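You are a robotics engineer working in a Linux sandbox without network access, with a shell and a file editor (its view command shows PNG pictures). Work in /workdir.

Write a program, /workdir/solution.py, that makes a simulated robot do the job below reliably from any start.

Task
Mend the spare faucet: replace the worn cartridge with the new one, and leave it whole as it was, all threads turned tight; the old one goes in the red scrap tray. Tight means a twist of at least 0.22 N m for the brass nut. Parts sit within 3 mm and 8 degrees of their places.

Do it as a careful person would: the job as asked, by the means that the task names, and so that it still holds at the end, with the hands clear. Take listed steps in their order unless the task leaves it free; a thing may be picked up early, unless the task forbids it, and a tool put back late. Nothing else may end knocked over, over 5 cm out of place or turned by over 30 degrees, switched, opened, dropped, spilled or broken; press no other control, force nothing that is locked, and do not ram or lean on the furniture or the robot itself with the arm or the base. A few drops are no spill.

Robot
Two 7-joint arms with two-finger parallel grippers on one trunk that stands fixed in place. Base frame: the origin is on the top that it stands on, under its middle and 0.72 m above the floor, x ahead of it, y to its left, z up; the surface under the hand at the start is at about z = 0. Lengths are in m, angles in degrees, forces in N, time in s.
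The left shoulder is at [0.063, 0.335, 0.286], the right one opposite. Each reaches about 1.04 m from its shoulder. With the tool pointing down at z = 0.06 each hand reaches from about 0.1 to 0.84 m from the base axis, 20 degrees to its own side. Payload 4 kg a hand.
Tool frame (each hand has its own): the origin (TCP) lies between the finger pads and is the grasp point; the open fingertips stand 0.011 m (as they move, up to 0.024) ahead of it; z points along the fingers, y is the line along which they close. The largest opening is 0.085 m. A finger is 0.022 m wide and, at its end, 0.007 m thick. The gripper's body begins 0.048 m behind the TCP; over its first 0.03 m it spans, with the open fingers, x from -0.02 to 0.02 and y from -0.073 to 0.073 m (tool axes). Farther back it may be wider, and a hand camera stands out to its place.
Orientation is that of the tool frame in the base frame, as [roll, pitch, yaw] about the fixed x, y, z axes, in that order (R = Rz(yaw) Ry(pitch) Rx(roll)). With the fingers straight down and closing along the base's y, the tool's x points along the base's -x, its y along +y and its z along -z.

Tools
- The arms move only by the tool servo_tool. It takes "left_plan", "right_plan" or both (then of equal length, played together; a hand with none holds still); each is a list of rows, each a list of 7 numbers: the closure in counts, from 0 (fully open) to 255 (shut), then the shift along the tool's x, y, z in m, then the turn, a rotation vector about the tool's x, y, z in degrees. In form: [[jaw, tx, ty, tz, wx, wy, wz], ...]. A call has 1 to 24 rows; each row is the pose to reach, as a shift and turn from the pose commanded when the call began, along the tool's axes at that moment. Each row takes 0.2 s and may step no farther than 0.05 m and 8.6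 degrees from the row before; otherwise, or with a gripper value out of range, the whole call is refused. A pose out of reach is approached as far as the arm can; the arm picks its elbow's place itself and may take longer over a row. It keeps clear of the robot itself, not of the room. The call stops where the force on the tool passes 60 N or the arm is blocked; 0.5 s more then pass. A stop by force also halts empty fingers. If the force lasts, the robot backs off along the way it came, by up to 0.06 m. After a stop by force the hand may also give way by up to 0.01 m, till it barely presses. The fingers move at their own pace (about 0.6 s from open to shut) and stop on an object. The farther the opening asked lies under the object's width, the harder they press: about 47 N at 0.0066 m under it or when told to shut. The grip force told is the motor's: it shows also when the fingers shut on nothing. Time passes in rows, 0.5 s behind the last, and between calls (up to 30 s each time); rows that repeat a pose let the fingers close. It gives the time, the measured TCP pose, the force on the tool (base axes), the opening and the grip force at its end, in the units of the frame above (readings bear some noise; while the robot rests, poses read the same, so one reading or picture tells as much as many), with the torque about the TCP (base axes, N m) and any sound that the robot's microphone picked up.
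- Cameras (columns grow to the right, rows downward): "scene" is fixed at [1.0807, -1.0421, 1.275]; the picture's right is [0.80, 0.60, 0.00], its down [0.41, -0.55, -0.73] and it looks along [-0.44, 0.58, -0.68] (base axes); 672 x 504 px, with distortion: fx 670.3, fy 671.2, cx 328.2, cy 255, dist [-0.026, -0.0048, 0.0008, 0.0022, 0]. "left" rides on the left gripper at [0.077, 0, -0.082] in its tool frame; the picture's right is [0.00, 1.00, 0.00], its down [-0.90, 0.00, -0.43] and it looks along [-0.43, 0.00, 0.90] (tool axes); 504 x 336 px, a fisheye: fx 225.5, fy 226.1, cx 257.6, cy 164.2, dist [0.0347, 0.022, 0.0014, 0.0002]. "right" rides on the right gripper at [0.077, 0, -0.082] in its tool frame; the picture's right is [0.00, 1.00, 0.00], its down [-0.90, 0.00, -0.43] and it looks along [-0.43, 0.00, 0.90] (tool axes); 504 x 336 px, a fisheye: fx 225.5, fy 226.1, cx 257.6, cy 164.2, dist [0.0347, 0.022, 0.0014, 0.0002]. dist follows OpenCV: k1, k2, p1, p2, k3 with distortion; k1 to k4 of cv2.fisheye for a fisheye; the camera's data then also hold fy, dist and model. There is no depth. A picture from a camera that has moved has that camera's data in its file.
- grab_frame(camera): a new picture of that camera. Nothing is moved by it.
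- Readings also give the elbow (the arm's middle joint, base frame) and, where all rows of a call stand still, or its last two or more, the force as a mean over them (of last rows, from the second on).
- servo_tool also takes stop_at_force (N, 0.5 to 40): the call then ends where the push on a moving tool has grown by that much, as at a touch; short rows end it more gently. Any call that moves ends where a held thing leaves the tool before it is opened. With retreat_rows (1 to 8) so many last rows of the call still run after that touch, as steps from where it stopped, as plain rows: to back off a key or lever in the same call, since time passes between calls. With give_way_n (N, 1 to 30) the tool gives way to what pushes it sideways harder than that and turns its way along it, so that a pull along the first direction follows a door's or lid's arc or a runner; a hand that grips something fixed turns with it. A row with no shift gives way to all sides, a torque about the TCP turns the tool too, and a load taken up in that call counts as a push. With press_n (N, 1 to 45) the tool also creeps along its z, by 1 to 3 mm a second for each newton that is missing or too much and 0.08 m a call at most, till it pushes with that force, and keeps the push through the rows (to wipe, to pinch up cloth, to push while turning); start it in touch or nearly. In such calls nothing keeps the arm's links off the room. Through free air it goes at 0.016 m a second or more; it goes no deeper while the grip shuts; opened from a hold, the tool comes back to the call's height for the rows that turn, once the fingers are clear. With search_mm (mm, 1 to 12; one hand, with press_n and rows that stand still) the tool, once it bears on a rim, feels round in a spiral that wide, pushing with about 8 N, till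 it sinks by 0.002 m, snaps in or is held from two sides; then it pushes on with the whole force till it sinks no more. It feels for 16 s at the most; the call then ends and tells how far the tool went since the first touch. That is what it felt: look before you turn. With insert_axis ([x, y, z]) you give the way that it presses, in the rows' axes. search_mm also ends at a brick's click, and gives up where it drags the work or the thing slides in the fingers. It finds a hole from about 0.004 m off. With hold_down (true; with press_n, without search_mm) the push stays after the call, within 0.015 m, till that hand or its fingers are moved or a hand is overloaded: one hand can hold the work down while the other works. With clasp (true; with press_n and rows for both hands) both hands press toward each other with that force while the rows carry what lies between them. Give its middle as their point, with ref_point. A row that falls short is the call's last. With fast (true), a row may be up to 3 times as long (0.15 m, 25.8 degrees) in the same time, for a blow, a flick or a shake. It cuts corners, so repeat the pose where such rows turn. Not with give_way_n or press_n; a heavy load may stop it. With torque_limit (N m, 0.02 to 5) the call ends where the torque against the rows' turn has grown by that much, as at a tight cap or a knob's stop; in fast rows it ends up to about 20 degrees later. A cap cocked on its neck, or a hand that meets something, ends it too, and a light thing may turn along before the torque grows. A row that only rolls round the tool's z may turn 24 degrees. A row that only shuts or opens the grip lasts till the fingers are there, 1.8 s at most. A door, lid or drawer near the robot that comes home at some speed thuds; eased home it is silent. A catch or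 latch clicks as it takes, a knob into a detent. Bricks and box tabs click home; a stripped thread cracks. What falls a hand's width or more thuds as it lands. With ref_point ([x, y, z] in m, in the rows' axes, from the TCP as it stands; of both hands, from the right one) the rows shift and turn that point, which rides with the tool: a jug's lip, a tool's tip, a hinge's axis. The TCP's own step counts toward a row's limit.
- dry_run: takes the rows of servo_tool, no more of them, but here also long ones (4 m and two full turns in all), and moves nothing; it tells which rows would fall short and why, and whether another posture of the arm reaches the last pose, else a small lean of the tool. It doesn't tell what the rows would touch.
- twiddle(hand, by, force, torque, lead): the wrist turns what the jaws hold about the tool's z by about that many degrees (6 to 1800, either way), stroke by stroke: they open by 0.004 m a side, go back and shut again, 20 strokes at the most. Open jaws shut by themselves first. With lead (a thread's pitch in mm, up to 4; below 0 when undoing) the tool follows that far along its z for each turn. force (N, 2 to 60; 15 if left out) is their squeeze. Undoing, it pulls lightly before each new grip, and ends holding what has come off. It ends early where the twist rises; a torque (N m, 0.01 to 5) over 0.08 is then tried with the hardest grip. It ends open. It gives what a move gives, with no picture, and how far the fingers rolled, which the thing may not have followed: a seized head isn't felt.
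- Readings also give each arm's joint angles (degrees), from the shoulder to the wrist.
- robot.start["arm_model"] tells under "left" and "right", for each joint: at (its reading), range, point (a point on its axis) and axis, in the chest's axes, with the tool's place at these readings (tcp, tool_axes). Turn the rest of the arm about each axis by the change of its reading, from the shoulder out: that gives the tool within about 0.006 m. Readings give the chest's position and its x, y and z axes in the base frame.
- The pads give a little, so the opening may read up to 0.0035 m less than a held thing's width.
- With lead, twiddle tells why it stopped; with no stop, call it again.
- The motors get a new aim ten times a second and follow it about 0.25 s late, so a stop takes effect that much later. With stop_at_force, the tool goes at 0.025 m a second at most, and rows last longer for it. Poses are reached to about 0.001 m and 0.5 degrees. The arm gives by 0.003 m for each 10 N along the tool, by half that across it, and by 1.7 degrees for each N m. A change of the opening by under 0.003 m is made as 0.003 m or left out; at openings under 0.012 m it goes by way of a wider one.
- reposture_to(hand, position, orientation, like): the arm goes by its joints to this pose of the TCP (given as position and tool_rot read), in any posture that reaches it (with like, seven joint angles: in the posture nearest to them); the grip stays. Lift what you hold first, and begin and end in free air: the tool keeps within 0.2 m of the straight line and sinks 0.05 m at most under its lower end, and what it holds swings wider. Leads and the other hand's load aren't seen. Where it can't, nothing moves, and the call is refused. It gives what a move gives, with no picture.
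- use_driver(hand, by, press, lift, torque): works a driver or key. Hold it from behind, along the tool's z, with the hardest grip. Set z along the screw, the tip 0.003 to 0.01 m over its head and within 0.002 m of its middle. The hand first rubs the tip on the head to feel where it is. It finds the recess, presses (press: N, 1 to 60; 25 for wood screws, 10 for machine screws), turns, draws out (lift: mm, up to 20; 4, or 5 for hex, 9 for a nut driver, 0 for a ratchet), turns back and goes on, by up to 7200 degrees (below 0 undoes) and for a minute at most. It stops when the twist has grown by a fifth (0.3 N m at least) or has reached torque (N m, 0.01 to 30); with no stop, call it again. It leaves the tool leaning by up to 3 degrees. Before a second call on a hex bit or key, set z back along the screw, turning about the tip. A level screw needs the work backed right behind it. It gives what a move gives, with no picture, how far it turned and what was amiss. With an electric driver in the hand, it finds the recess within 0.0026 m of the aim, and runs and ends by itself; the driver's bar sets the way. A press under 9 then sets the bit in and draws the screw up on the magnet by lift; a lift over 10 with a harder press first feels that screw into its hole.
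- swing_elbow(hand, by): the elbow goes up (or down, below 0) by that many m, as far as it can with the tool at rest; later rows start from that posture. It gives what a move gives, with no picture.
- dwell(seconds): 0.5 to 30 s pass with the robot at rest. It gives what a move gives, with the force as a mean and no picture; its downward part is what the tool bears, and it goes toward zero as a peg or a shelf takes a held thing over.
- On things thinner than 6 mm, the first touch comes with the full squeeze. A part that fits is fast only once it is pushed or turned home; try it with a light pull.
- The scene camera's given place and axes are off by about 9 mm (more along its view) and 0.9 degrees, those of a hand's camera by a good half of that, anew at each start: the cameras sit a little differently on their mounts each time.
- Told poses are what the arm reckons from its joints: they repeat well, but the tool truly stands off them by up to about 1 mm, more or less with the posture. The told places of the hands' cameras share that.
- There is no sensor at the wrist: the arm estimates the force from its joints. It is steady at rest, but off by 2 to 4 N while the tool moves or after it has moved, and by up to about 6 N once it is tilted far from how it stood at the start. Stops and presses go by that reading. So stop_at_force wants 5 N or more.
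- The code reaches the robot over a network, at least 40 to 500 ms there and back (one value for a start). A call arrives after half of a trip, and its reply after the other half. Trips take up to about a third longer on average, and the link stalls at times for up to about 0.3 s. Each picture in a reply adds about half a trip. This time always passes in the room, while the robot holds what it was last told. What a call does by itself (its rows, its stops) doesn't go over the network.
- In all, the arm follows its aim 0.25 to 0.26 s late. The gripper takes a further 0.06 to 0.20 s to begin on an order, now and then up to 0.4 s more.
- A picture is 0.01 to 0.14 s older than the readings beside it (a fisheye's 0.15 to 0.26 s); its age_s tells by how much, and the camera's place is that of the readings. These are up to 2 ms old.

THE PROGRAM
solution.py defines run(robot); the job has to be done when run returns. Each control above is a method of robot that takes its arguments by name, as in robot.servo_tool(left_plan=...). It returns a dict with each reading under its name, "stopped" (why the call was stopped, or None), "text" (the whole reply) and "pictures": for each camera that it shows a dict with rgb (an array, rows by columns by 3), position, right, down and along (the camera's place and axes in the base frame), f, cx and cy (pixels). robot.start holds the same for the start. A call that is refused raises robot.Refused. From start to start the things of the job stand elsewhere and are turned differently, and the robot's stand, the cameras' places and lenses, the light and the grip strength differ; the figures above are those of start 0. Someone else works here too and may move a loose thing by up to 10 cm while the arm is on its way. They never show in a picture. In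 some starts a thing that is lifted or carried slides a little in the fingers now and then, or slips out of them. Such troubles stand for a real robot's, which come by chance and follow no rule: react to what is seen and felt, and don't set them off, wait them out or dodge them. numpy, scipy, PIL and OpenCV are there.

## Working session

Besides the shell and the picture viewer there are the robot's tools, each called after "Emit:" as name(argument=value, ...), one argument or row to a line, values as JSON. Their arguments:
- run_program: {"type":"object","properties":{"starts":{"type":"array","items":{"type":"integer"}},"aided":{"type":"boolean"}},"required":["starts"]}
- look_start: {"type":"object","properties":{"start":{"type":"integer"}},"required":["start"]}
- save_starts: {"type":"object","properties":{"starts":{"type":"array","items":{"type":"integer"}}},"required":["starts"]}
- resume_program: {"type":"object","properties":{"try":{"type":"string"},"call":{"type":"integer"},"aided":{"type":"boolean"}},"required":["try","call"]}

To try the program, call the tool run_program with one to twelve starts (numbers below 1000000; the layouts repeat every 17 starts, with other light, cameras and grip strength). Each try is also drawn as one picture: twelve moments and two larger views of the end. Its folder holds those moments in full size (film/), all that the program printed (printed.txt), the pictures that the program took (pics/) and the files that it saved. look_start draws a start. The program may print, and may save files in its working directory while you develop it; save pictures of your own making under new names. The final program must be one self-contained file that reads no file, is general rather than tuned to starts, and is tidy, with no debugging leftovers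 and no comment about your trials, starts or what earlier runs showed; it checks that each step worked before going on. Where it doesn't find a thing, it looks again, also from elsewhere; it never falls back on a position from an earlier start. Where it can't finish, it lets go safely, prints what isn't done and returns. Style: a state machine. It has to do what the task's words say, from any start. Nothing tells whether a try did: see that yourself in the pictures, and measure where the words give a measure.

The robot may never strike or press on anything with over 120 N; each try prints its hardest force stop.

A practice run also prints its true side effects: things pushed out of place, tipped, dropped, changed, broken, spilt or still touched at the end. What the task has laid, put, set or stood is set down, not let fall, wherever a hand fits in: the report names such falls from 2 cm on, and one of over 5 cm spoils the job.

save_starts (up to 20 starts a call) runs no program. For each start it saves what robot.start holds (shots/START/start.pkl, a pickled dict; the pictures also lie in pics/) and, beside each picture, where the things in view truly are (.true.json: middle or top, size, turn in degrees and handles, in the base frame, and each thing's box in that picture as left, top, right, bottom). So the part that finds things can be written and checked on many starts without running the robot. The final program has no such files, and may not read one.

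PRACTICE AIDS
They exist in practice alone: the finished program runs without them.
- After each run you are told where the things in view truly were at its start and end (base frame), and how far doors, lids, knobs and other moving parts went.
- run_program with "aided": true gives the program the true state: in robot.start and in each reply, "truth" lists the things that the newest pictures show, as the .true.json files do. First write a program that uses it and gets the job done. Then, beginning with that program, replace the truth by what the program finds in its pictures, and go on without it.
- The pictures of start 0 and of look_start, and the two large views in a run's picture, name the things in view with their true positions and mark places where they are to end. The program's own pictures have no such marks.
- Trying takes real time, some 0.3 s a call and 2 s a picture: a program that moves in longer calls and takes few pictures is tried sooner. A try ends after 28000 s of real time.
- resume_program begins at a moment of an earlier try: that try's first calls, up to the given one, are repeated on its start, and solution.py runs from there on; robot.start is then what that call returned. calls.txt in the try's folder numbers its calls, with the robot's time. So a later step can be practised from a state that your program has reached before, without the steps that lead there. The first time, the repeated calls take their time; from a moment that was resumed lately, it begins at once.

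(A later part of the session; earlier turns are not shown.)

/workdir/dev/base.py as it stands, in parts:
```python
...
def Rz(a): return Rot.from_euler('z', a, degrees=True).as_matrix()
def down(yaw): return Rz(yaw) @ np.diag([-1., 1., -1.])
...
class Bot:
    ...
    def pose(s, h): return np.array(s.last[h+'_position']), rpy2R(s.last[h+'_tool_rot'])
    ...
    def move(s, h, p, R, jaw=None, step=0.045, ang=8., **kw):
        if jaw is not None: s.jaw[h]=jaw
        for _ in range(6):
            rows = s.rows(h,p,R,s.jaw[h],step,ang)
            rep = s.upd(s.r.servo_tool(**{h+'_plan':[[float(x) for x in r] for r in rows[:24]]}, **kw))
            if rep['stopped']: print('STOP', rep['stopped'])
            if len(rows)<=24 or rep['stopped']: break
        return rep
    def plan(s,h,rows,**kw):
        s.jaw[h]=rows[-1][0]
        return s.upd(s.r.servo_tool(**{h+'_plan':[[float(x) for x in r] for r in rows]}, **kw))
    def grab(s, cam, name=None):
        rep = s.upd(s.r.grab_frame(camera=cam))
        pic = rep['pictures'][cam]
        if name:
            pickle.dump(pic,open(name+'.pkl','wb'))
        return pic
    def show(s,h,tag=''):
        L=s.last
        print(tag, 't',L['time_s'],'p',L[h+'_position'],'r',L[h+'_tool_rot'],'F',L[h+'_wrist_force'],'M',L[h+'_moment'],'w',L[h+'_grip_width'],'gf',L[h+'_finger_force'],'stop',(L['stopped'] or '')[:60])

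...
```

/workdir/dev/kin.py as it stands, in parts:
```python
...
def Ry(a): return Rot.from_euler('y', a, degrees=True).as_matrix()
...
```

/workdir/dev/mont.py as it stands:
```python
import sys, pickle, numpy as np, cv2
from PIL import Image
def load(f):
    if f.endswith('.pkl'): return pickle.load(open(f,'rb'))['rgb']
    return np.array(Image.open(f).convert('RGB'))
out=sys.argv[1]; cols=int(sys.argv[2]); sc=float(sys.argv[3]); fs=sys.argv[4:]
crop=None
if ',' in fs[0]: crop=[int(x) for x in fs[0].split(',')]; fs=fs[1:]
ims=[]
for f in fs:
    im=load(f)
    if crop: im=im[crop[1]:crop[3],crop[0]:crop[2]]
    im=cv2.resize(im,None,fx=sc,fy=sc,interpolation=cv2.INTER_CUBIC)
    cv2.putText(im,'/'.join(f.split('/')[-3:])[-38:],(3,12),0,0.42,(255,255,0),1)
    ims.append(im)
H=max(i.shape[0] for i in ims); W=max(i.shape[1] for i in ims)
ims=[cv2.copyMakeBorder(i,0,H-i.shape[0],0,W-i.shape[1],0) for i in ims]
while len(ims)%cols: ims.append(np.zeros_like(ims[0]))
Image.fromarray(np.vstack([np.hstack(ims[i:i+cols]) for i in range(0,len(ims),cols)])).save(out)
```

View /tmp/m.png

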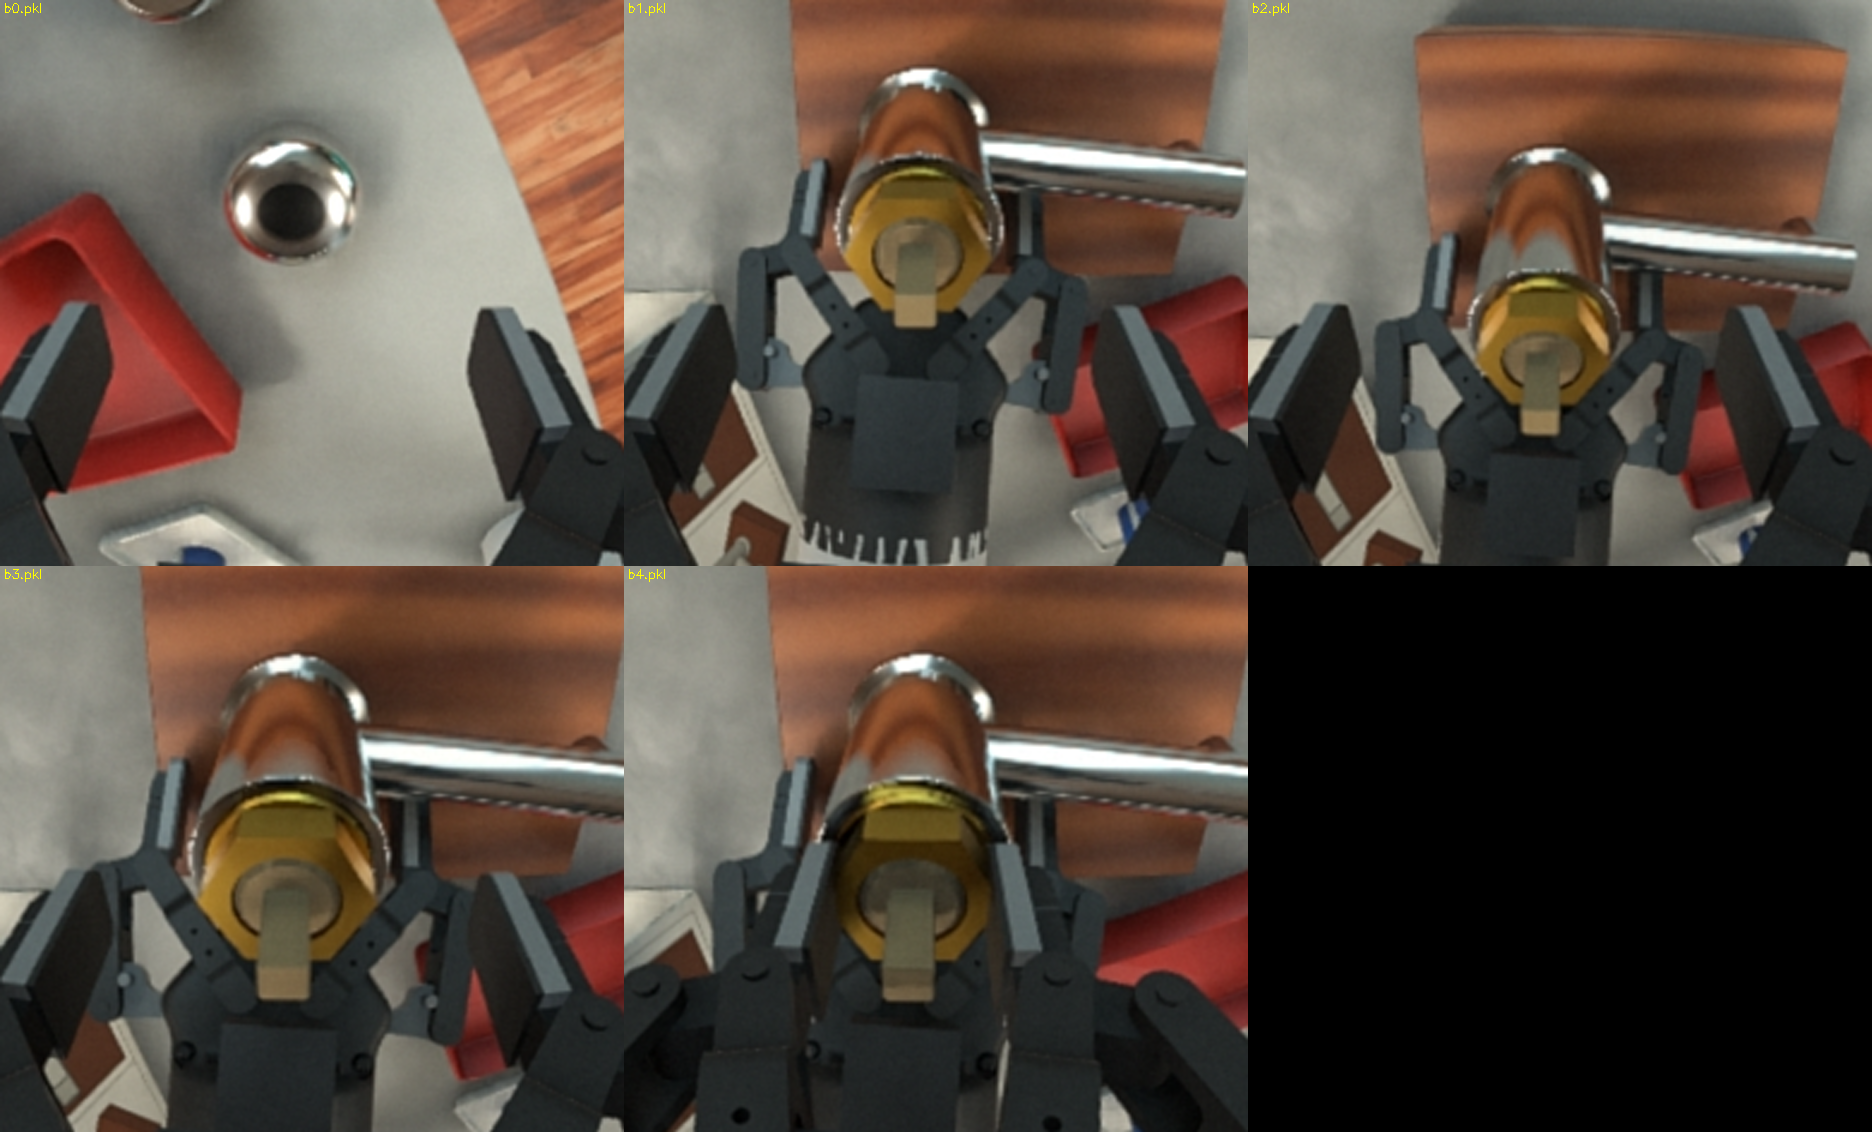

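```bash
cd /workdir; cat dev/base.py dev/kin.py > solution.py; cat >> solution.py <<'EOF'
def short(t): return (t['centre'],t['yaw'],t['tilt'],t['foot_top_z'])
def run(robot):
    b=Bot(robot); b.jaw['right']=255
    T=b.truth
    h='right'; g='left'
    f=np.array([0.5772,-0.0992,0])
    OP=100
    def roll(a,jaw,**kw):
        n=int(np.ceil(abs(a)/23)); return b.plan(h,[[jaw,0,0,0,0,0,a*k/n] for k in range(1,n+1)],**kw)
    b.plan(h,[[OP,0,0,0,0,0,0]]); b.show(h,'open')
    roll(120,OP)
    for i in range(12):
        b.plan(h,[[255,0,0,0,0,0,0]]); b.show(h,'grip')
        roll(-180,255); b.show(h,'turn')
        b.plan(h,[[255,0,0,-0.003,0,0,0]]+[[255,0,0,-0.003,0,0,0]]*2); b.show(h,'pull'); b.grab(h); print(i,short(T['brass nut']),short(T['spare faucet body']))
        if b.last['right_wrist_force'][2]>-4.5: break
        b.plan(h,[[255,0,0,0.0023,0,0,0]])
        b.plan(h,[[OP,0,0,0,0,0,0]])
        roll(180,OP)
    b.plan(h,[[255,0,0,-0.005*k,0,0,0] for k in range(1,9)],stop_at_force=10); b.show(h,'pull'); b.grab(h,'d2');print(short(T['brass nut']))
EOF
```

```text
(no output)
```

Emit:
resume_program(
  try="007_start0",
  call=105,
  aided=true,
)

```text
start 0: the program ran to its end; ended at 147 s after 29 calls; force stops 0; side effects: fct body is still touched; fct nut is still touched; picture: runs/008_start0/film.png
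truly, at the start (base frame, m): spare faucet body middle [0.559, -0.135, 0.066], turned -25.0 degrees; new cartridge middle [0.165, -0.122, 0.045], turned 6.0 degrees; chrome dome middle [0.576, -0.098, 0.143], turned -25.0 degrees; chrome handle middle [0.561, -0.13, 0.173], turned -25.0 degrees; fct scrap top [0.343, -0.167, 0.004], turned 87.0 degrees; faucet leaflet middle [0.364, 0.235, 0.133], turned -20.0 degrees; red scrap tray middle [0.343, -0.167, 0.018], turned 87.0 degrees
truly, at the end (base frame, m): spare faucet body middle [0.561, -0.136, 0.066], turned -25.0 degrees; new cartridge middle [0.165, -0.122, 0.045], turned 6.0 degrees; brass nut middle [0.578, -0.1, 0.139], turned 101.0 degrees; chrome dome middle [0.36, -0.309, 0.011], turned -34.0 degrees; chrome handle middle [0.481, -0.338, 0.017], turned 60.0 degrees; worn cartridge middle [0.579, -0.1, 0.129], turned -25.0 degrees; fct scrap top [0.343, -0.167, 0.004], turned 87.0 degrees; red scrap tray middle [0.343, -0.167, 0.018], turned 87.0 degrees; faucet leaflet middle [0.364, 0.235, 0.133], turned -20.0 degrees; white spares tray middle [0.164, -0.123, 0.006], turned 6.0 degrees
open t 107.1 p [0.5772, -0.0993, 0.1572] r [-179.8, 0.0, 101.1] F [0.0, 0.9, -2.3] M [-0.19, -0.02, -0.07] w 0.0515 gf 0.0 stop 
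grip t 111.5 p [0.5774, -0.0993, 0.1576] r [180.0, 0.1, -18.8] F [-1.3, 1.3, 0.2] M [-0.5, -0.28, 0.05] w 0.0356 gf 46.1 stop 
turn t 114.7 p [0.5772, -0.0992, 0.1587] r [-180.0, -0.1, 161.2] F [-0.7, 0.1, -0.4] M [-0.04, -0.16, -0.12] w 0.0356 gf 46.2 stop 
pull t 115.9 p [0.5772, -0.0992, 0.1587] r [-180.0, -0.1, 161.0] F [-0.2, 0.3, -6.0] M [0.11, -0.3, -0.1] w 0.0356 gf 46.6 stop 
0 ([0.577, -0.1, 0.136], -79.0, 0, [0.125, 0.147]) ([0.56, -0.136, 0.066], -25.0, 0, [0.0, 0.132])
grip t 121.7 p [0.5771, -0.0995, 0.1582] r [-180.0, 0.1, -18.8] F [-0.5, -0.9, -2.1] M [0.03, -0.12, -0.02] w 0.0356 gf 46.3 stop 
turn t 124.5 p [0.5774, -0.0996, 0.1592] r [179.9, 0.2, 161.3] F [-2.8, 1.7, -2.2] M [-0.3, -0.31, -0.19] w 0.0356 gf 46.8 stop 
pull t 125.6 p [0.5775, -0.0996, 0.1592] r [179.9, 0.2, 161.3] F [-2.1, 2.6, -5.6] M [-0.19, -0.43, -0.13] w 0.0356 gf 46.3 stop 
1 ([0.578, -0.1, 0.137], 101.0, 0, [0.126, 0.148]) ([0.56, -0.136, 0.066], -25.0, 0, [0.0, 0.132])
grip t 131.8 p [0.5771, -0.0993, 0.1591] r [179.9, 0.3, -18.9] F [0.5, -0.4, -1.6] M [0.03, 0.06, -0.07] w 0.0356 gf 45.5 stop 
turn t 134.5 p [0.5781, -0.0998, 0.1598] r [179.8, 0.2, 161.0] F [1.1, 1.4, -2.3] M [-0.19, -0.35, 0.0] w 0.0356 gf 46.2 stop 
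pull t 135.7 p [0.5781, -0.0998, 0.1598] r [179.8, 0.2, 161.0] F [2.2, 1.8, -6.1] M [-0.12, -0.44, -0.01] w 0.0356 gf 46.2 stop 
2 ([0.578, -0.1, 0.138], -79.0, 0, [0.127, 0.149]) ([0.56, -0.136, 0.066], -25.0, 0, [0.0, 0.132])
grip t 142.1 p [0.5766, -0.0993, 0.1597] r [-179.9, 0.1, -18.8] F [-2.4, 2.0, 1.0] M [-0.19, -0.05, -0.11] w 0.0356 gf 46.3 stop 
turn t 144.9 p [0.5785, -0.1002, 0.1608] r [-180.0, 0.0, 161.3] F [0.5, 1.3, 0.4] M [-0.37, -0.06, -0.16] w 0.0356 gf 46.3 stop 
pull t 146.0 p [0.5786, -0.1003, 0.1608] r [179.9, 0.0, 161.2] F [2.3, 2.4, -4.2] M [-0.29, -0.15, -0.16] w 0.0356 gf 46.4 stop 
3 ([0.578, -0.1, 0.139], 101.0, 0, [0.127, 0.15]) ([0.561, -0.136, 0.066], -25.0, 0, [0.0, 0.132])
pull t 147.2 p [0.5786, -0.1003, 0.1608] r [179.9, -0.1, 161.2] F [3.4, 3.2, -4.4] M [-0.29, -0.04, -0.17] w 0.0356 gf 46.7 stop stopped in row 3 (right hand): the force on the tool changed
([0.578, -0.1, 0.139], 101.0, 0, [0.127, 0.15])
```

```bash
cd /workdir; cat dev/base.py dev/kin.py > solution.py; cat >> solution.py <<'EOF'
def short(t): return (t['centre'],t['yaw'],t['tilt'],t['foot_top_z'])
def run(robot):
    b=Bot(robot); b.jaw['right']=255
    T=b.truth
    h='right'; g='left'
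    OP=100
    def roll(a,jaw,**kw):
        n=int(np.ceil(abs(a)/23)); return b.plan(h,[[jaw,0,0,0,0,0,a*k/n] for k in range(1,n+1)],**kw)
    b.plan(h,[[255,0,0,0.0023,0,0,0]])
    for i in range(12):
        b.plan(h,[[OP,0,0,0,0,0,0]])
        roll(90,OP)
        b.plan(h,[[255,0,0,0,0,0,0]]); b.show(h,'grip')
        roll(-90,255); z0=b.last['right_position'][2]
        b.plan(h,[[255,0,0,-0.004,0,0,0]]*3); b.show(h,'pull'); b.grab(h,f'e{i}'); print(i,short(T['brass nut']),short(T['spare faucet body']))
        if b.last['right_position'][2]>z0+0.002: break
        b.plan(h,[[255,0,0,0.0036,0,0,0]])
    b.plan(h,[[255,0,0,-0.005*k,0,0,0] for k in range(1,12)],stop_at_force=10); b.show(h,'pull'); b.grab(h,'d2');print(short(T['brass nut']))
EOF
```

```text
(no output)
```

Emit:
resume_program(
  try="008_start0",
  call=132,
  aided=true,
)

```text
start 0: the program ran to its end; ended at 173 s after 23 calls; force stops 0; side effects: fct body is still touched; fct nut is still touched; picture: runs/009_start0/film.png
truly, at the start (base frame, m): spare faucet body middle [0.559, -0.135, 0.066], turned -25.0 degrees; new cartridge middle [0.165, -0.122, 0.045], turned 6.0 degrees; chrome dome middle [0.576, -0.098, 0.143], turned -25.0 degrees; chrome handle middle [0.561, -0.13, 0.173], turned -25.0 degrees; fct scrap top [0.343, -0.167, 0.004], turned 87.0 degrees; faucet leaflet middle [0.364, 0.235, 0.133], turned -20.0 degrees; red scrap tray middle [0.343, -0.167, 0.018], turned 87.0 degrees
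truly, at the end (base frame, m): spare faucet body middle [0.561, -0.136, 0.066], turned -26.0 degrees; new cartridge middle [0.165, -0.122, 0.045], turned 6.0 degrees; brass nut middle [0.577, -0.099, 0.199], turned 11.0 degrees; chrome dome middle [0.36, -0.309, 0.011], turned -34.0 degrees; chrome handle middle [0.481, -0.338, 0.017], turned 60.0 degrees; worn cartridge middle [0.579, -0.101, 0.129], turned -26.0 degrees; fct scrap top [0.343, -0.167, 0.004], turned 87.0 degrees; red scrap tray middle [0.343, -0.167, 0.018], turned 87.0 degrees; faucet leaflet middle [0.364, 0.235, 0.133], turned -20.0 degrees; white spares tray middle [0.164, -0.123, 0.006], turned 6.0 degrees
grip t 151.9 p [0.5776, -0.0997, 0.1606] r [-179.7, -0.2, 71.0] F [-0.5, 1.1, 1.2] M [-0.21, -0.1, -0.03] w 0.0409 gf 46.0 stop 
pull t 154.7 p [0.5776, -0.0997, 0.1611] r [-179.8, -0.1, 161.2] F [1.2, 3.2, -7.8] M [-0.53, -0.12, 0.03] w 0.0409 gf 46.4 stop 
0 ([0.578, -0.1, 0.139], -169.0, 0, [0.128, 0.15]) ([0.561, -0.136, 0.066], -26.0, 0, [0.0, 0.132])
grip t 159.6 p [0.5777, -0.1001, 0.161] r [-179.9, -0.2, 71.3] F [1.9, -0.9, 1.2] M [-0.12, 0.06, -0.18] w 0.0356 gf 46.7 stop 
pull t 162.5 p [0.5781, -0.0999, 0.1615] r [-180.0, 0.0, 160.9] F [5.5, 1.7, -5.2] M [-0.46, -0.12, -0.1] w 0.0356 gf 47.2 stop 
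1 ([0.578, -0.1, 0.139], -79.0, 0, [0.128, 0.15]) ([0.561, -0.136, 0.066], -26.0, 0, [0.0, 0.132])
grip t 167.4 p [0.5777, -0.1001, 0.1608] r [-179.8, -0.3, 71.2] F [1.8, -1.0, -0.6] M [-0.15, 0.07, -0.04] w 0.0409 gf 46.5 stop 
pull t 170.2 p [0.5778, -0.0998, 0.1645] r [179.7, -0.2, 161.1] F [0.2, 1.1, -3.1] M [-0.39, -0.12, -0.17] w 0.0409 gf 46.6 stop 
2 ([0.577, -0.1, 0.143], 11.0, 1, [0.132, 0.154]) ([0.561, -0.136, 0.066], -26.0, 0, [0.0, 0.132])
pull t 173.1 p [0.5771, -0.0993, 0.2205] r [179.7, -0.2, 161.1] F [-1.4, 2.1, -1.6] M [-0.37, -0.21, -0.03] w 0.0409 gf 47.3 stop 
([0.577, -0.099, 0.199], 11.0, 1, [0.188, 0.21])
```

```bash
cd /workdir; tail -1 runs/009_start0/calls.txt; cat dev/base.py dev/kin.py > solution.py; cat >> solution.py <<'EOF'
def short(t): return (t['centre'],t['yaw'],t['tilt'],t['foot_top_z'])
def run(robot):
    b=Bot(robot); b.jaw['right']=255
    T=b.truth
    h='right'; g='left'
    f=np.array([0.578,-0.1005,0]); yaw=154
    P=np.array([0.28,-0.31,0])
    b.move(h,f+[0,0,0.24],down(250))
    b.move(h,f+[0,0,0.24],down(150))
    b.move(h,P+[0,0,0.24],down(150))
    b.move(h,P+[0,0,0.045],down(150))
    b.move(h,P+[0,0,0.01],down(150),step=0.003,stop_at_force=6); b.show(h,'set')
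    b.plan(h,[[0,0,0,0,0,0,0]]); b.move(h,P+[0,0,0.1],down(150)); b.grab(h,'b0'); print(T['brass nut'])
    b.move(h,P+[0,0,0.24],down(150))
    b.move(h,f+[0,0,0.24],down(yaw))
    b.move(h,f+[0,0,0.19],down(yaw)); b.grab(h,'b1')
    b.move(h,f+[0,0,0.158],down(yaw),step=0.01); b.show(h)
    b.plan(h,[[255,0,0,0,0,0,0]]); b.show(h,'grip'); b.grab(h,'b2')
    for i in range(14):
        rep=b.plan(h,[[255,0,0,-0.0015,0,0,0]]); b.show(h,'pull')
        if b.last['right_wrist_force'][2]<-45: break
    b.grab(h,'b3')
    b.plan(h,[[255,0,0,-0.005*k,0,0,0] for k in range(1,12)],stop_at_force=20); b.show(h,'pull'); b.grab(h,'b4');print(short(T['worn cartridge']))
    t=np.array(T['red scrap tray']['centre']); t[2]=0
    b.move(h,f+[0,0,0.25],down(yaw))
    b.move(h,f+[0,-0.15,0.25],down(yaw))
    b.move(h,t+[0,-0.01,0.25],down(yaw)); b.show(h)
    b.move(h,t+[0,-0.01,0.09],down(yaw)); b.show(h)
    b.move(h,t+[0,-0.01,0.06],down(yaw),step=0.003,stop_at_force=6); b.show(h,'set')
    b.plan(h,[[100,0,0,0,0,0,0]]); b.move(h,t+[0,-0.01,0.13],down(yaw)); b.grab(h,'b5'); print(T['worn cartridge'])
    b.move(h,t+[0,-0.01,0.25],down(yaw),jaw=0)
    b.move(h,f+[0,-0.15,0.25],down(yaw))
    for k,y in enumerate((yaw,yaw+90,yaw+180)):
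        b.move(h,f+[0,0,0.17]-0.06*down(y)[:,0],down(y)); b.grab(h,f'c{k}')
EOF
```

```text
155 173.2 s grab_frame
```

Emit:
resume_program(
  try="009_start0",
  call=155,
  aided=true,
)

```text
start 0: the program ran to its end; ended at 235 s after 48 calls; force stops 0; side effects: fct body is still touched; picture: runs/010_start0/film.png
truly, at the start (base frame, m): spare faucet body middle [0.559, -0.135, 0.066], turned -25.0 degrees; new cartridge middle [0.165, -0.122, 0.045], turned 6.0 degrees; chrome dome middle [0.576, -0.098, 0.143], turned -25.0 degrees; chrome handle middle [0.561, -0.13, 0.173], turned -25.0 degrees; fct scrap top [0.343, -0.167, 0.004], turned 87.0 degrees; faucet leaflet middle [0.364, 0.235, 0.133], turned -20.0 degrees; red scrap tray middle [0.343, -0.167, 0.018], turned 87.0 degrees
truly, at the end (base frame, m): spare faucet body middle [0.561, -0.142, 0.066], turned -27.0 degrees; new cartridge middle [0.165, -0.122, 0.045], turned 6.0 degrees; brass nut middle [0.284, -0.31, 0.011], turned 180.0 degrees; chrome dome middle [0.36, -0.309, 0.011], turned -34.0 degrees; chrome handle middle [0.481, -0.338, 0.017], turned 60.0 degrees; worn cartridge middle [0.346, -0.178, 0.045], turned -26.0 degrees; fct scrap top [0.343, -0.167, 0.004], turned 87.0 degrees; red scrap tray middle [0.343, -0.167, 0.018], turned 87.0 degrees; faucet leaflet middle [0.364, 0.235, 0.133], turned -20.0 degrees; white spares tray middle [0.164, -0.123, 0.006], turned 6.0 degrees
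01.8 p [0.5769, -0.0999, 0.1602] r [-179.7, -0.1, -25.8] F [-0.7, 0.5, -14.6] M [-0.18, -0.14, -0.04] w 0.0241 gf 46.7 stop 
pull t 202.6 p [0.5771, -0.1002, 0.1616] r [-179.6, 0.0, -25.8] F [-2.0, 1.3, -14.3] M [-0.06, -0.12, -0.07] w 0.0241 gf 46.5 stop 
pull t 203.3 p [0.577, -0.1005, 0.1638] r [-179.7, -0.1, -25.8] F [-0.6, 0.3, -14.7] M [-0.11, -0.09, -0.08] w 0.0241 gf 46.2 stop 
pull t 204.1 p [0.5775, -0.1003, 0.1654] r [-179.9, 0.0, -25.8] F [-1.9, 0.0, -14.3] M [-0.17, -0.19, -0.06] w 0.0241 gf 46.8 stop 
pull t 204.9 p [0.5777, -0.1, 0.1668] r [-179.9, 0.0, -25.8] F [-1.1, -0.5, -14.5] M [-0.1, -0.16, -0.12] w 0.0241 gf 46.8 stop 
pull t 205.7 p [0.5775, -0.1003, 0.1684] r [-179.9, 0.0, -25.8] F [-1.2, -0.7, -14.6] M [-0.14, -0.19, -0.15] w 0.0241 gf 46.8 stop 
pull t 206.4 p [0.5773, -0.1002, 0.17] r [-179.9, 0.0, -25.8] F [-1.0, -1.1, -14.8] M [-0.05, -0.13, -0.15] w 0.0241 gf 46.5 stop 
pull t 207.2 p [0.5774, -0.1002, 0.1714] r [-179.9, 0.0, -25.8] F [-1.4, -0.7, -14.3] M [-0.04, -0.18, -0.14] w 0.0241 gf 47.2 stop 
pull t 208.0 p [0.5775, -0.1004, 0.1728] r [-179.9, 0.0, -25.8] F [-0.5, -0.3, -14.2] M [-0.08, -0.09, -0.08] w 0.0241 gf 47.2 stop 
pull t 208.8 p [0.5771, -0.1003, 0.1742] r [-179.9, 0.0, -25.8] F [-0.2, 0.3, -14.2] M [-0.14, -0.07, -0.11] w 0.0241 gf 46.9 stop 
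pull t 209.7 p [0.5768, -0.1001, 0.1799] r [-179.9, 0.0, -25.8] F [-0.3, 0.6, -12.0] M [-0.2, 0.05, -0.07] w 0.0241 gf 46.8 stop 
pull t 212.6 p [0.5775, -0.1006, 0.2353] r [-179.9, -0.1, -25.8] F [0.0, 1.1, -1.5] M [-0.29, -0.02, -0.05] w 0.0241 gf 46.7 stop 
([0.58, -0.101, 0.205], -26.0, 0, [0.164, 0.246])
 t 216.6 p [0.3428, -0.1769, 0.2494] r [179.9, -0.2, -25.8] F [-1.2, 1.2, -3.7] M [-0.34, -0.2, -0.04] w 0.0241 gf 46.9 stop 
 t 218.2 p [0.3428, -0.1774, 0.0896] r [179.7, 0.2, -26.3] F [-0.1, 1.2, -2.2] M [-0.28, 0.0, 0.09] w 0.0241 gf 47.0 stop 
STOP stopped in row 7 (right hand): the force on the tool changed by as much as was asked; the commanded pose now lies on the row's line, as far along as the tool got
set t 220.2 p [0.343, -0.1777, 0.075] r [-179.8, -0.1, -25.8] F [-0.9, -0.3, -2.6] M [-0.01, -0.15, 0.01] w 0.0241 gf 46.9 stop stopped in row 7 (right hand): the force on the tool changed
{'name': 'worn cartridge', 'centre': [0.346, -0.178, 0.045], 'size': [0.037, 0.035, 0.082], 'yaw': -26.0, 'tilt': 0, 'foot_top_z': [0.004, 0.086]}
STOP stopped in row 12 (right hand): the arm was blocked (hand on the other arm); the commanded pose is now the measured one
```

```bash
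cd /workdir/runs/010_start0; head -12 printed.txt | cut -c1-180; cat calls.txt | tail -50 | tr '\n' ';'; python3 ../../dev/mont.py /tmp/m.png 4 2 130,70,390,316 b?.pkl c?.pkl ../009_start0/e0.pkl ../009_start0/e1.pkl ../009_start0/d2.pkl
```

```text
set t 188.7 p [0.2831, -0.3097, 0.046] r [179.8, 0.1, -29.8] F [0.1, -0.3, -1.2] M [-0.02, -0.07, -0.09] w 0.0409 gf 46.7 stop 
{'name': 'brass nut', 'centre': [0.284, -0.31, 0.011], 'size': [0.041, 0.04, 0.022], 'yaw': 180.0, 'tilt': 0, 'foot_top_z': [0.0, 0.022]}
 t 197.2 p [0.5771, -0.1002, 0.1579] r [-179.7, -0.1, -25.8] F [-1.4, 1.0, -2.1] M [-0.26, -0.14, 0.02] w 0.0851 gf 0.2 stop 
grip t 198.5 p [0.5769, -0.1001, 0.1587] r [-179.6, -0.2, -25.8] F [-0.4, 1.4, -2.1] M [-0.25, -0.01, -0.13] w 0.0241 gf 47.4 stop 
pull t 199.4 p [0.5769, -0.1001, 0.1587] r [-179.6, -0.2, -25.8] F [-0.6, 0.7, -4.8] M [-0.15, -0.16, 0.09] w 0.0241 gf 46.8 stop 
pull t 200.2 p [0.5769, -0.1001, 0.1587] r [-179.6, -0.2, -25.8] F [-0.6, 0.6, -7.8] M [-0.15, -0.19, 0.02] w 0.0241 gf 46.5 stop 
pull t 201.0 p [0.5769, -0.1001, 0.1587] r [-179.6, -0.2, -25.8] F [0.2, 0.7, -13.3] M [-0.21, -0.15, 0.0] w 0.0241 gf 46.7 stop 
pull t 201.8 p [0.5769, -0.0999, 0.1602] r [-179.7, -0.1, -25.8] F [-0.7, 0.5, -14.6] M [-0.18, -0.14, -0.04] w 0.0241 gf 46.7 stop 
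pull t 202.6 p [0.5771, -0.1002, 0.1616] r [-179.6, 0.0, -25.8] F [-2.0, 1.3, -14.3] M [-0.06, -0.12, -0.07] w 0.0241 gf 46.5 stop 
pull t 203.3 p [0.577, -0.1005, 0.1638] r [-179.7, -0.1, -25.8] F [-0.6, 0.3, -14.7] M [-0.11, -0.09, -0.08] w 0.0241 gf 46.2 stop 
pull t 204.1 p [0.5775, -0.1003, 0.1654] r [-179.9, 0.0, -25.8] F [-1.9, 0.0, -14.3] M [-0.17, -0.19, -0.06] w 0.0241 gf 46.8 stop 
pull t 204.9 p [0.5777, -0.1, 0.1668] r [-179.9, 0.0, -25.8] F [-1.1, -0.5, -14.5] M [-0.1, -0.16, -0.12] w 0.0241 gf 46.8 stop 
154 173.1 s servo_tool;155 173.2 s grab_frame;156 176.2 s servo_tool;157 179.5 s servo_tool;158 182.7 s servo_tool;159 187.9 s servo_tool;160 188.7 s servo_tool;161 189.8 s servo_tool;162 190.8 s servo_tool;163 190.9 s grab_frame;164 192.3 s servo_tool;165 194.7 s servo_tool;166 195.7 s servo_tool;167 195.7 s grab_frame;168 197.2 s servo_tool;169 198.5 s servo_tool;170 198.6 s grab_frame;171 199.4 s servo_tool;172 200.2 s servo_tool;173 201.0 s servo_tool;174 201.8 s servo_tool;175 202.6 s servo_tool;176 203.3 s servo_tool;177 204.1 s servo_tool;178 204.9 s servo_tool;179 205.7 s servo_tool;180 206.4 s servo_tool;181 207.2 s servo_tool;182 208.0 s servo_tool;183 208.8 s servo_tool;184 209.7 s servo_tool;185 209.8 s grab_frame;186 212.6 s servo_tool;187 212.7 s grab_frame;188 213.5 s servo_tool;189 214.8 s servo_tool;190 216.6 s servo_tool;191 218.2 s servo_tool;192 220.2 s servo_tool;193 221.4 s servo_tool;194 222.5 s servo_tool;195 222.6 s grab_frame;196 223.8 s servo_tool;197 225.7 s servo_tool;198 228.1 s servo_tool;199 228.1 s grab_frame;200 231.4 s servo_tool;201 231.4 s grab_frame;202 235.3 s servo_tool;203 235.4 s grab_frame;
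```

View /tmp/m.png

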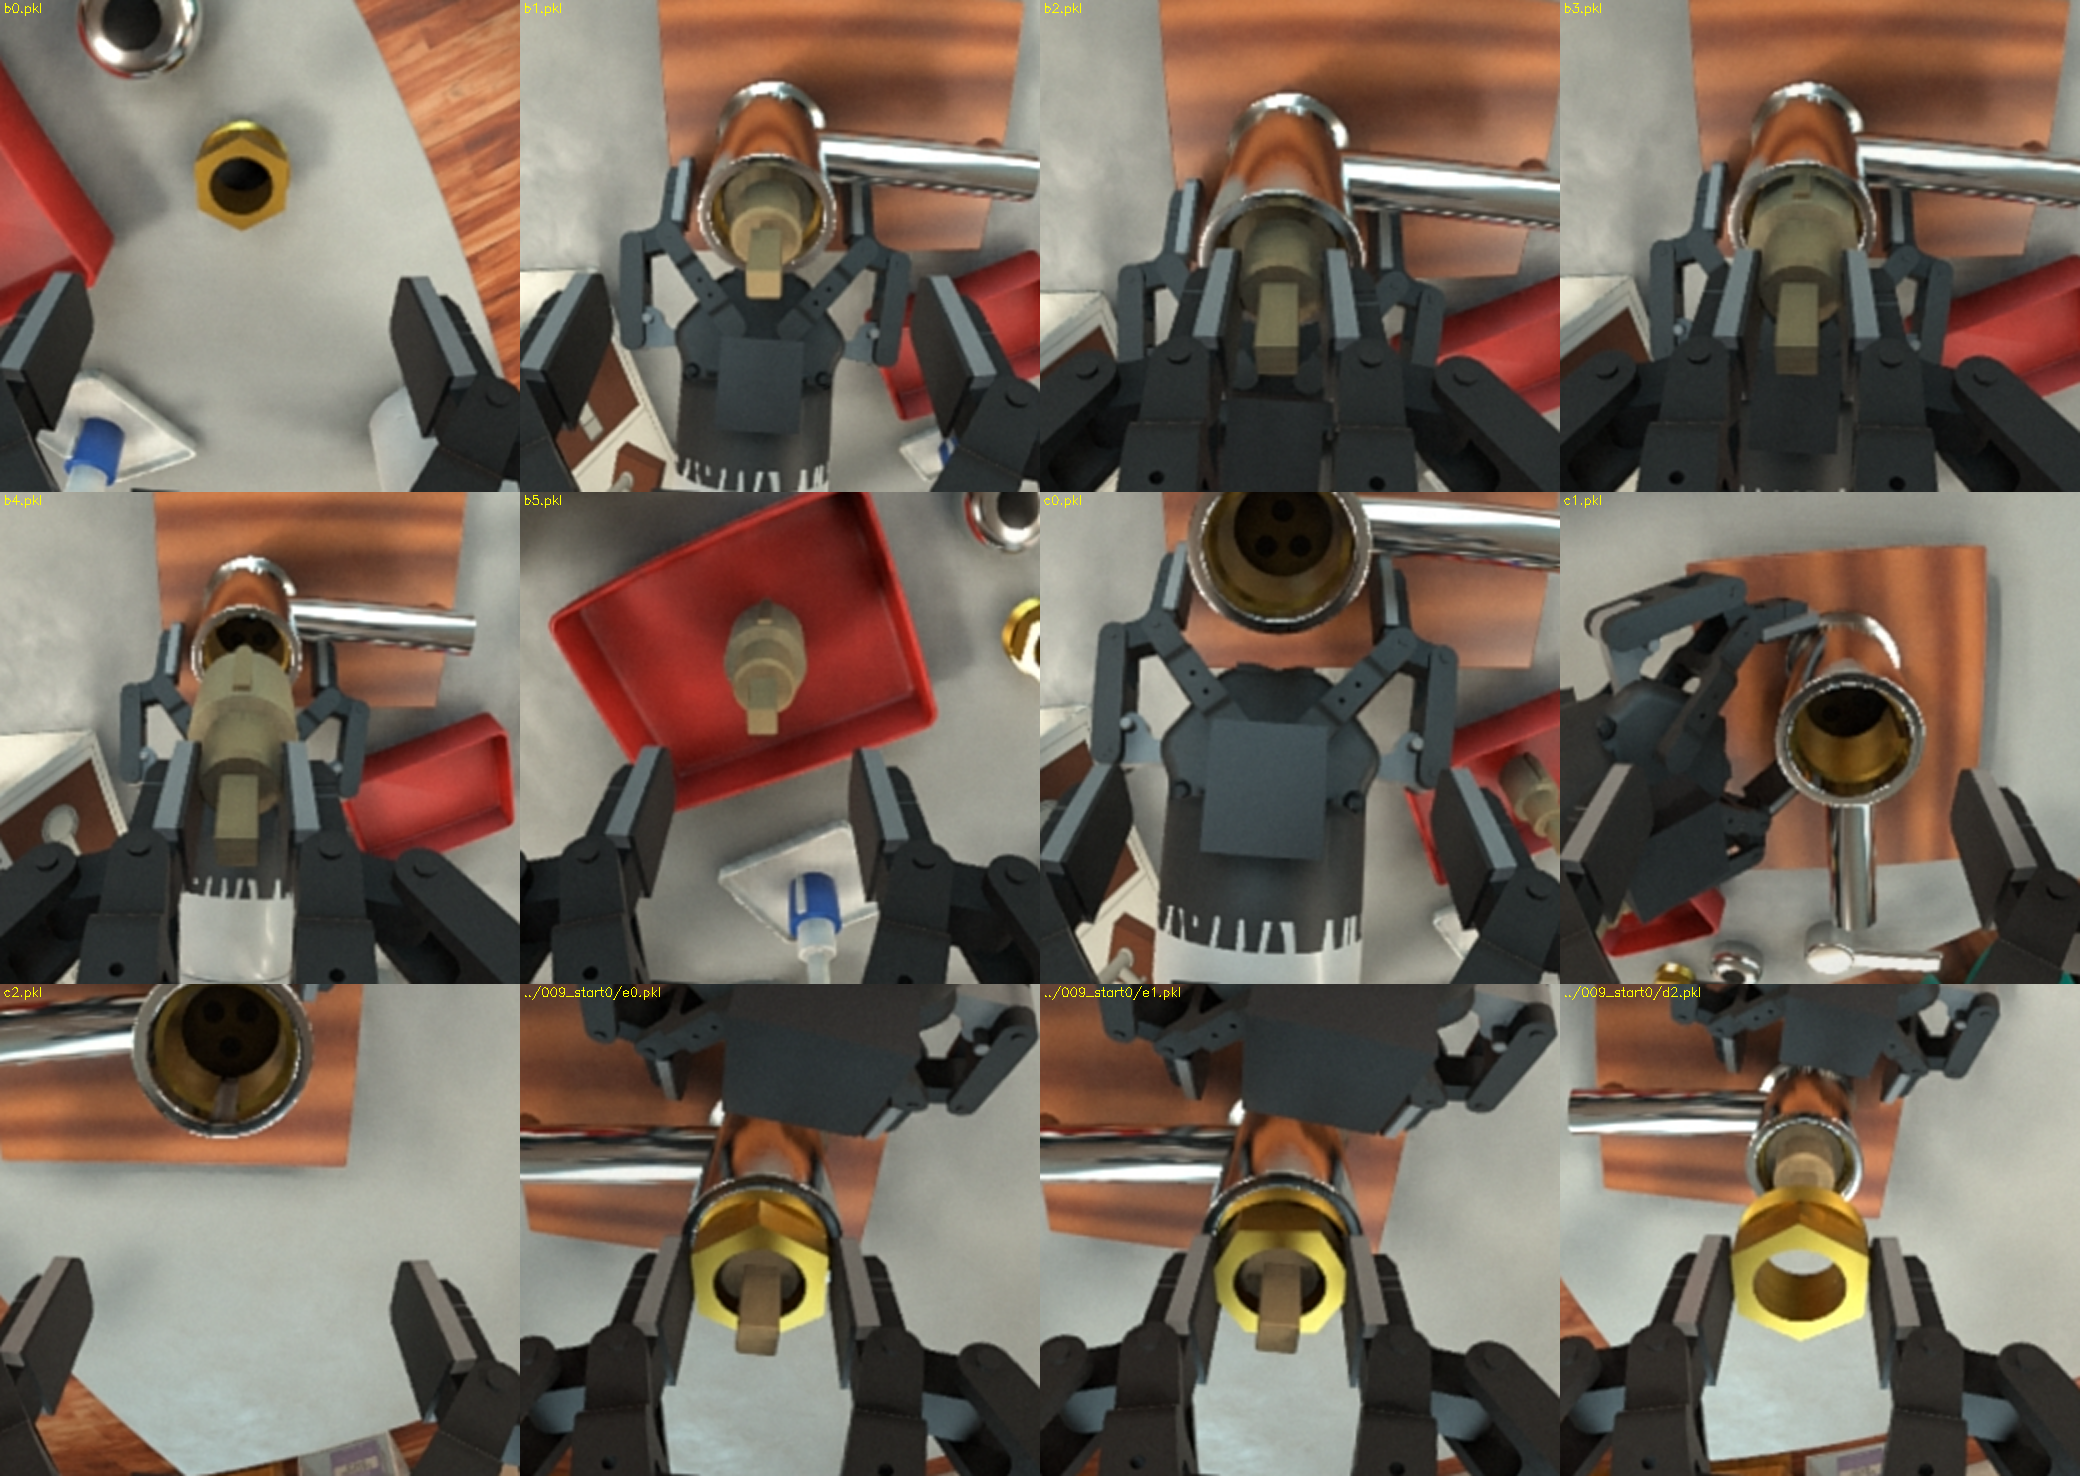

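```bash
cd /workdir; cat dev/base.py dev/kin.py > solution.py; cat >> solution.py <<'EOF'
def short(t): return (t['centre'],t['yaw'],t['tilt'],t['foot_top_z'])
def run(robot):
    b=Bot(robot)
    T=b.truth
    h='right'; g='left'
    b.plan(g,[[0,0,0,-0.01*k,0,0,0] for k in range(1,9)])
    p,R=b.pose(g); b.move(g,p+[0,0.1,0.3],R)
    b.grab('scene'); print(T['spare faucet body'])
    fy=T['spare faucet body']['yaw']
    f=np.array(T['spare faucet body']['centre'])+Rz(fy)@[0,0.04,0]; f[2]=0; print(f)
    c=np.array(T['new cartridge']['centre']); c[2]=0; cy=T['new cartridge']['yaw']+180
    c=c+0.001*down(cy)[:,0]*-1
    b.move(h,c+[0,0,0.25],down(cy))
    b.move(h,c+[0,0,0.12],down(cy)); b.grab(h,'a0')
    b.move(h,c+[0,0,0.074],down(cy),step=0.01); b.show(h); b.grab(h,'a1')
    b.plan(h,[[255,0,0,0,0,0,0]]); b.show(h,'grip'); b.grab(h,'a2')
    b.move(h,c+[0,0,0.25],down(cy))
    b.move(h,f+[0,0,0.25],down(fy+180))
    b.move(h,f+[0,0,0.21],down(fy+180),step=0.01); b.grab(h,'a3'); b.show(h); print(short(T['new cartridge']))
    rep=b.move(h,f+[0,0,0.16],down(fy+180),step=0.003,stop_at_force=8); b.show(h,'touch'); b.grab(h,'a4')
    for i in range(3):
        rep=b.plan(h,[[255,0,0,0,0,0,0]]*10,press_n=12+8*i); b.show(h,'press'); b.grab(h); print(short(T['new cartridge']),short(T['spare faucet body']))
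EOF
```

```text
(no output)
```

Emit:
resume_program(
  try="010_start0",
  call=197,
  aided=true,
)

```text
start 0: the program ran to its end; ended at 256 s after 22 calls; force stops 0; side effects: fct new is still touched; picture: runs/011_start0/film.png
truly, at the start (base frame, m): spare faucet body middle [0.559, -0.135, 0.066], turned -25.0 degrees; new cartridge middle [0.165, -0.122, 0.045], turned 6.0 degrees; chrome dome middle [0.576, -0.098, 0.143], turned -25.0 degrees; chrome handle middle [0.561, -0.13, 0.173], turned -25.0 degrees; fct scrap top [0.343, -0.167, 0.004], turned 87.0 degrees; faucet leaflet middle [0.364, 0.235, 0.133], turned -20.0 degrees; red scrap tray middle [0.343, -0.167, 0.018], turned 87.0 degrees
truly, at the end (base frame, m): spare faucet body middle [0.561, -0.136, 0.066], turned -26.0 degrees; new cartridge middle [0.58, -0.101, 0.129], turned -26.0 degrees; brass nut middle [0.284, -0.31, 0.011], turned 180.0 degrees; chrome dome middle [0.36, -0.309, 0.011], turned -34.0 degrees; chrome handle middle [0.481, -0.338, 0.017], turned 60.0 degrees; worn cartridge middle [0.346, -0.178, 0.045], turned -26.0 degrees; fct scrap top [0.343, -0.167, 0.004], turned 87.0 degrees; red scrap tray middle [0.343, -0.167, 0.018], turned 87.0 degrees; faucet leaflet middle [0.364, 0.235, 0.133], turned -20.0 degrees; white spares tray middle [0.164, -0.123, 0.006], turned 6.0 degrees
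{'name': 'spare faucet body', 'centre': [0.561, -0.136, 0.066], 'size': [0.16, 0.2, 0.132], 'yaw': -26.0, 'tilt': 0, 'foot_top_z': [0.0, 0.132]}
[ 0.57853485 -0.10004824  0.        ]
 t 237.6 p [0.1636, -0.1211, 0.0737] r [-179.9, -0.3, 6.0] F [0.4, -1.1, -1.3] M [0.05, 0.05, -0.1] w 0.0851 gf 0.1 stop 
grip t 239.1 p [0.164, -0.1212, 0.0736] r [-179.6, 0.0, 6.0] F [-0.2, -0.7, -0.7] M [0.01, 0.02, -0.04] w 0.0241 gf 46.8 stop 
 t 244.9 p [0.5778, -0.0999, 0.2109] r [-179.8, 0.1, -26.5] F [0.4, 0.5, -1.4] M [-0.27, 0.03, -0.16] w 0.0241 gf 46.6 stop 
([0.578, -0.1, 0.182], -27.0, 0, [0.141, 0.224])
STOP stopped in row 11 (right hand): the force on the tool changed by as much as was asked; the commanded pose now lies on the row's line, as far along as the tool got
touch t 247.9 p [0.5792, -0.1003, 0.1863] r [-180.0, -0.4, -26.0] F [-0.3, -0.9, -3.6] M [0.06, -0.28, -0.03] w 0.0241 gf 46.2 stop stopped in row 11 (right hand): the force on the tool change
press t 250.5 p [0.5795, -0.1001, 0.1807] r [-180.0, -0.2, -26.0] F [-2.3, -0.4, 12.2] M [-0.03, -0.06, -0.01] w 0.0241 gf 47.0 stop 
([0.58, -0.1, 0.152], -26.0, 0, [0.111, 0.193]) ([0.561, -0.136, 0.066], -26.0, 0, [0.0, 0.132])
press t 253.2 p [0.5795, -0.1004, 0.1602] r [-180.0, -0.2, -25.9] F [-2.1, -0.6, 10.7] M [0.05, 0.08, -0.02] w 0.0241 gf 46.5 stop 
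([0.58, -0.101, 0.132], -26.0, 0, [0.091, 0.173]) ([0.561, -0.136, 0.066], -26.0, 0, [0.0, 0.132])
press t 255.9 p [0.5793, -0.1008, 0.1576] r [-179.9, -0.3, -26.0] F [-7.9, -3.7, 28.7] M [0.03, 0.3, 0.01] w 0.0241 gf 46.4 stop 
([0.58, -0.101, 0.129], -26.0, 0, [0.088, 0.17]) ([0.561, -0.136, 0.066], -26.0, 0, [0.0, 0.132])
```

```bash
cd /workdir; tail -1 runs/011_start0/calls.txt; cat dev/base.py dev/kin.py > solution.py; cat >> solution.py <<'EOF'
def short(t): return (t['centre'],t['yaw'],t['tilt'],t['foot_top_z'])
def run(robot):
    b=Bot(robot)
    T=b.truth
    h='right'; g='left'
    f=np.array([0.5785,-0.1003,0]); fy=-26
    def roll(a,jaw,st=23,**kw):
        n=int(np.ceil(abs(a)/st)); return b.plan(h,[[jaw,0,0,0,0,0,a*k/n] for k in range(1,n+1)],**kw)
    b.plan(h,[[0,0,0,0,0,0,0]])
    b.move(h,f+[0,0,0.25],down(154))
    n=np.array([0.284,-0.31,0]); R=Ry(10)@down(180)
    b.move(h,n+[0,0,0.25],down(180)); b.move(h,n+[0,0,0.08],R); b.move(h,n+[0.002,0,0.03],R,step=0.01); b.show(h)
    b.plan(h,[[255,0,0,0,0,0,0]]); b.show(h,'grip')
    b.move(h,n+[0.002,0,0.06],R); n=np.array([0.36,-0.245,0]);n=np.array([0.41,-0.27,0]);  b.move(h,n+[0.002,0,0.08],R); b.move(h,n+[0.002,0,0.04],R); b.move(h,n+[0.002,0,0.02],R,step=0.003,stop_at_force=6)
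    b.plan(h,[[60,0,0,0,0,0,0]]); b.move(h,n+[0,0,0.07],down(180)); b.grab(h); t=T['brass nut']; print(short(t))
    n=np.array(t['centre']); n[2]=0
    b.move(h,n+[0,0,0.033],down(t['yaw']),step=0.01); b.plan(h,[[255,0,0,0,0,0,0]]); b.show(h,'grip'); b.grab(h,'n0')
    b.move(h,n+[0,0,0.25],down(180)); b.move(h,f+[0,0,0.25],down(300)); b.move(h,f+[0,0,0.21],down(300),step=0.01); b.grab(h,'n1'); print(short(T['brass nut']))
    b.move(h,f+[0,0,0.15],down(300),step=0.003,stop_at_force=6); b.show(h,'touch'); b.grab(h,'n2'); print(short(T['brass nut']))
    b.plan(h,[[255,0,0,0,0,0,0]]*4,press_n=6); b.show(h,'press'); b.grab(h); print(short(T['brass nut']))
    for i in range(8):
        if i==0:
            rep=roll(180,255,st=8,press_n=6,torque_limit=0.4)
        else: rep=roll(180,255,torque_limit=0.4)
        b.show(h,'turn'); b.grab(h); print(i,short(T['brass nut']),short(T['spare faucet body']))
        if rep['stopped']: print(rep['stopped']); break
        b.plan(h,[[90,0,0,0,0,0,0]]); roll(-180,90); b.plan(h,[[255,0,0,0.0007,0,0,0]]); b.show(h,'grip')
EOF
```

```text
219 256.0 s grab_frame
```

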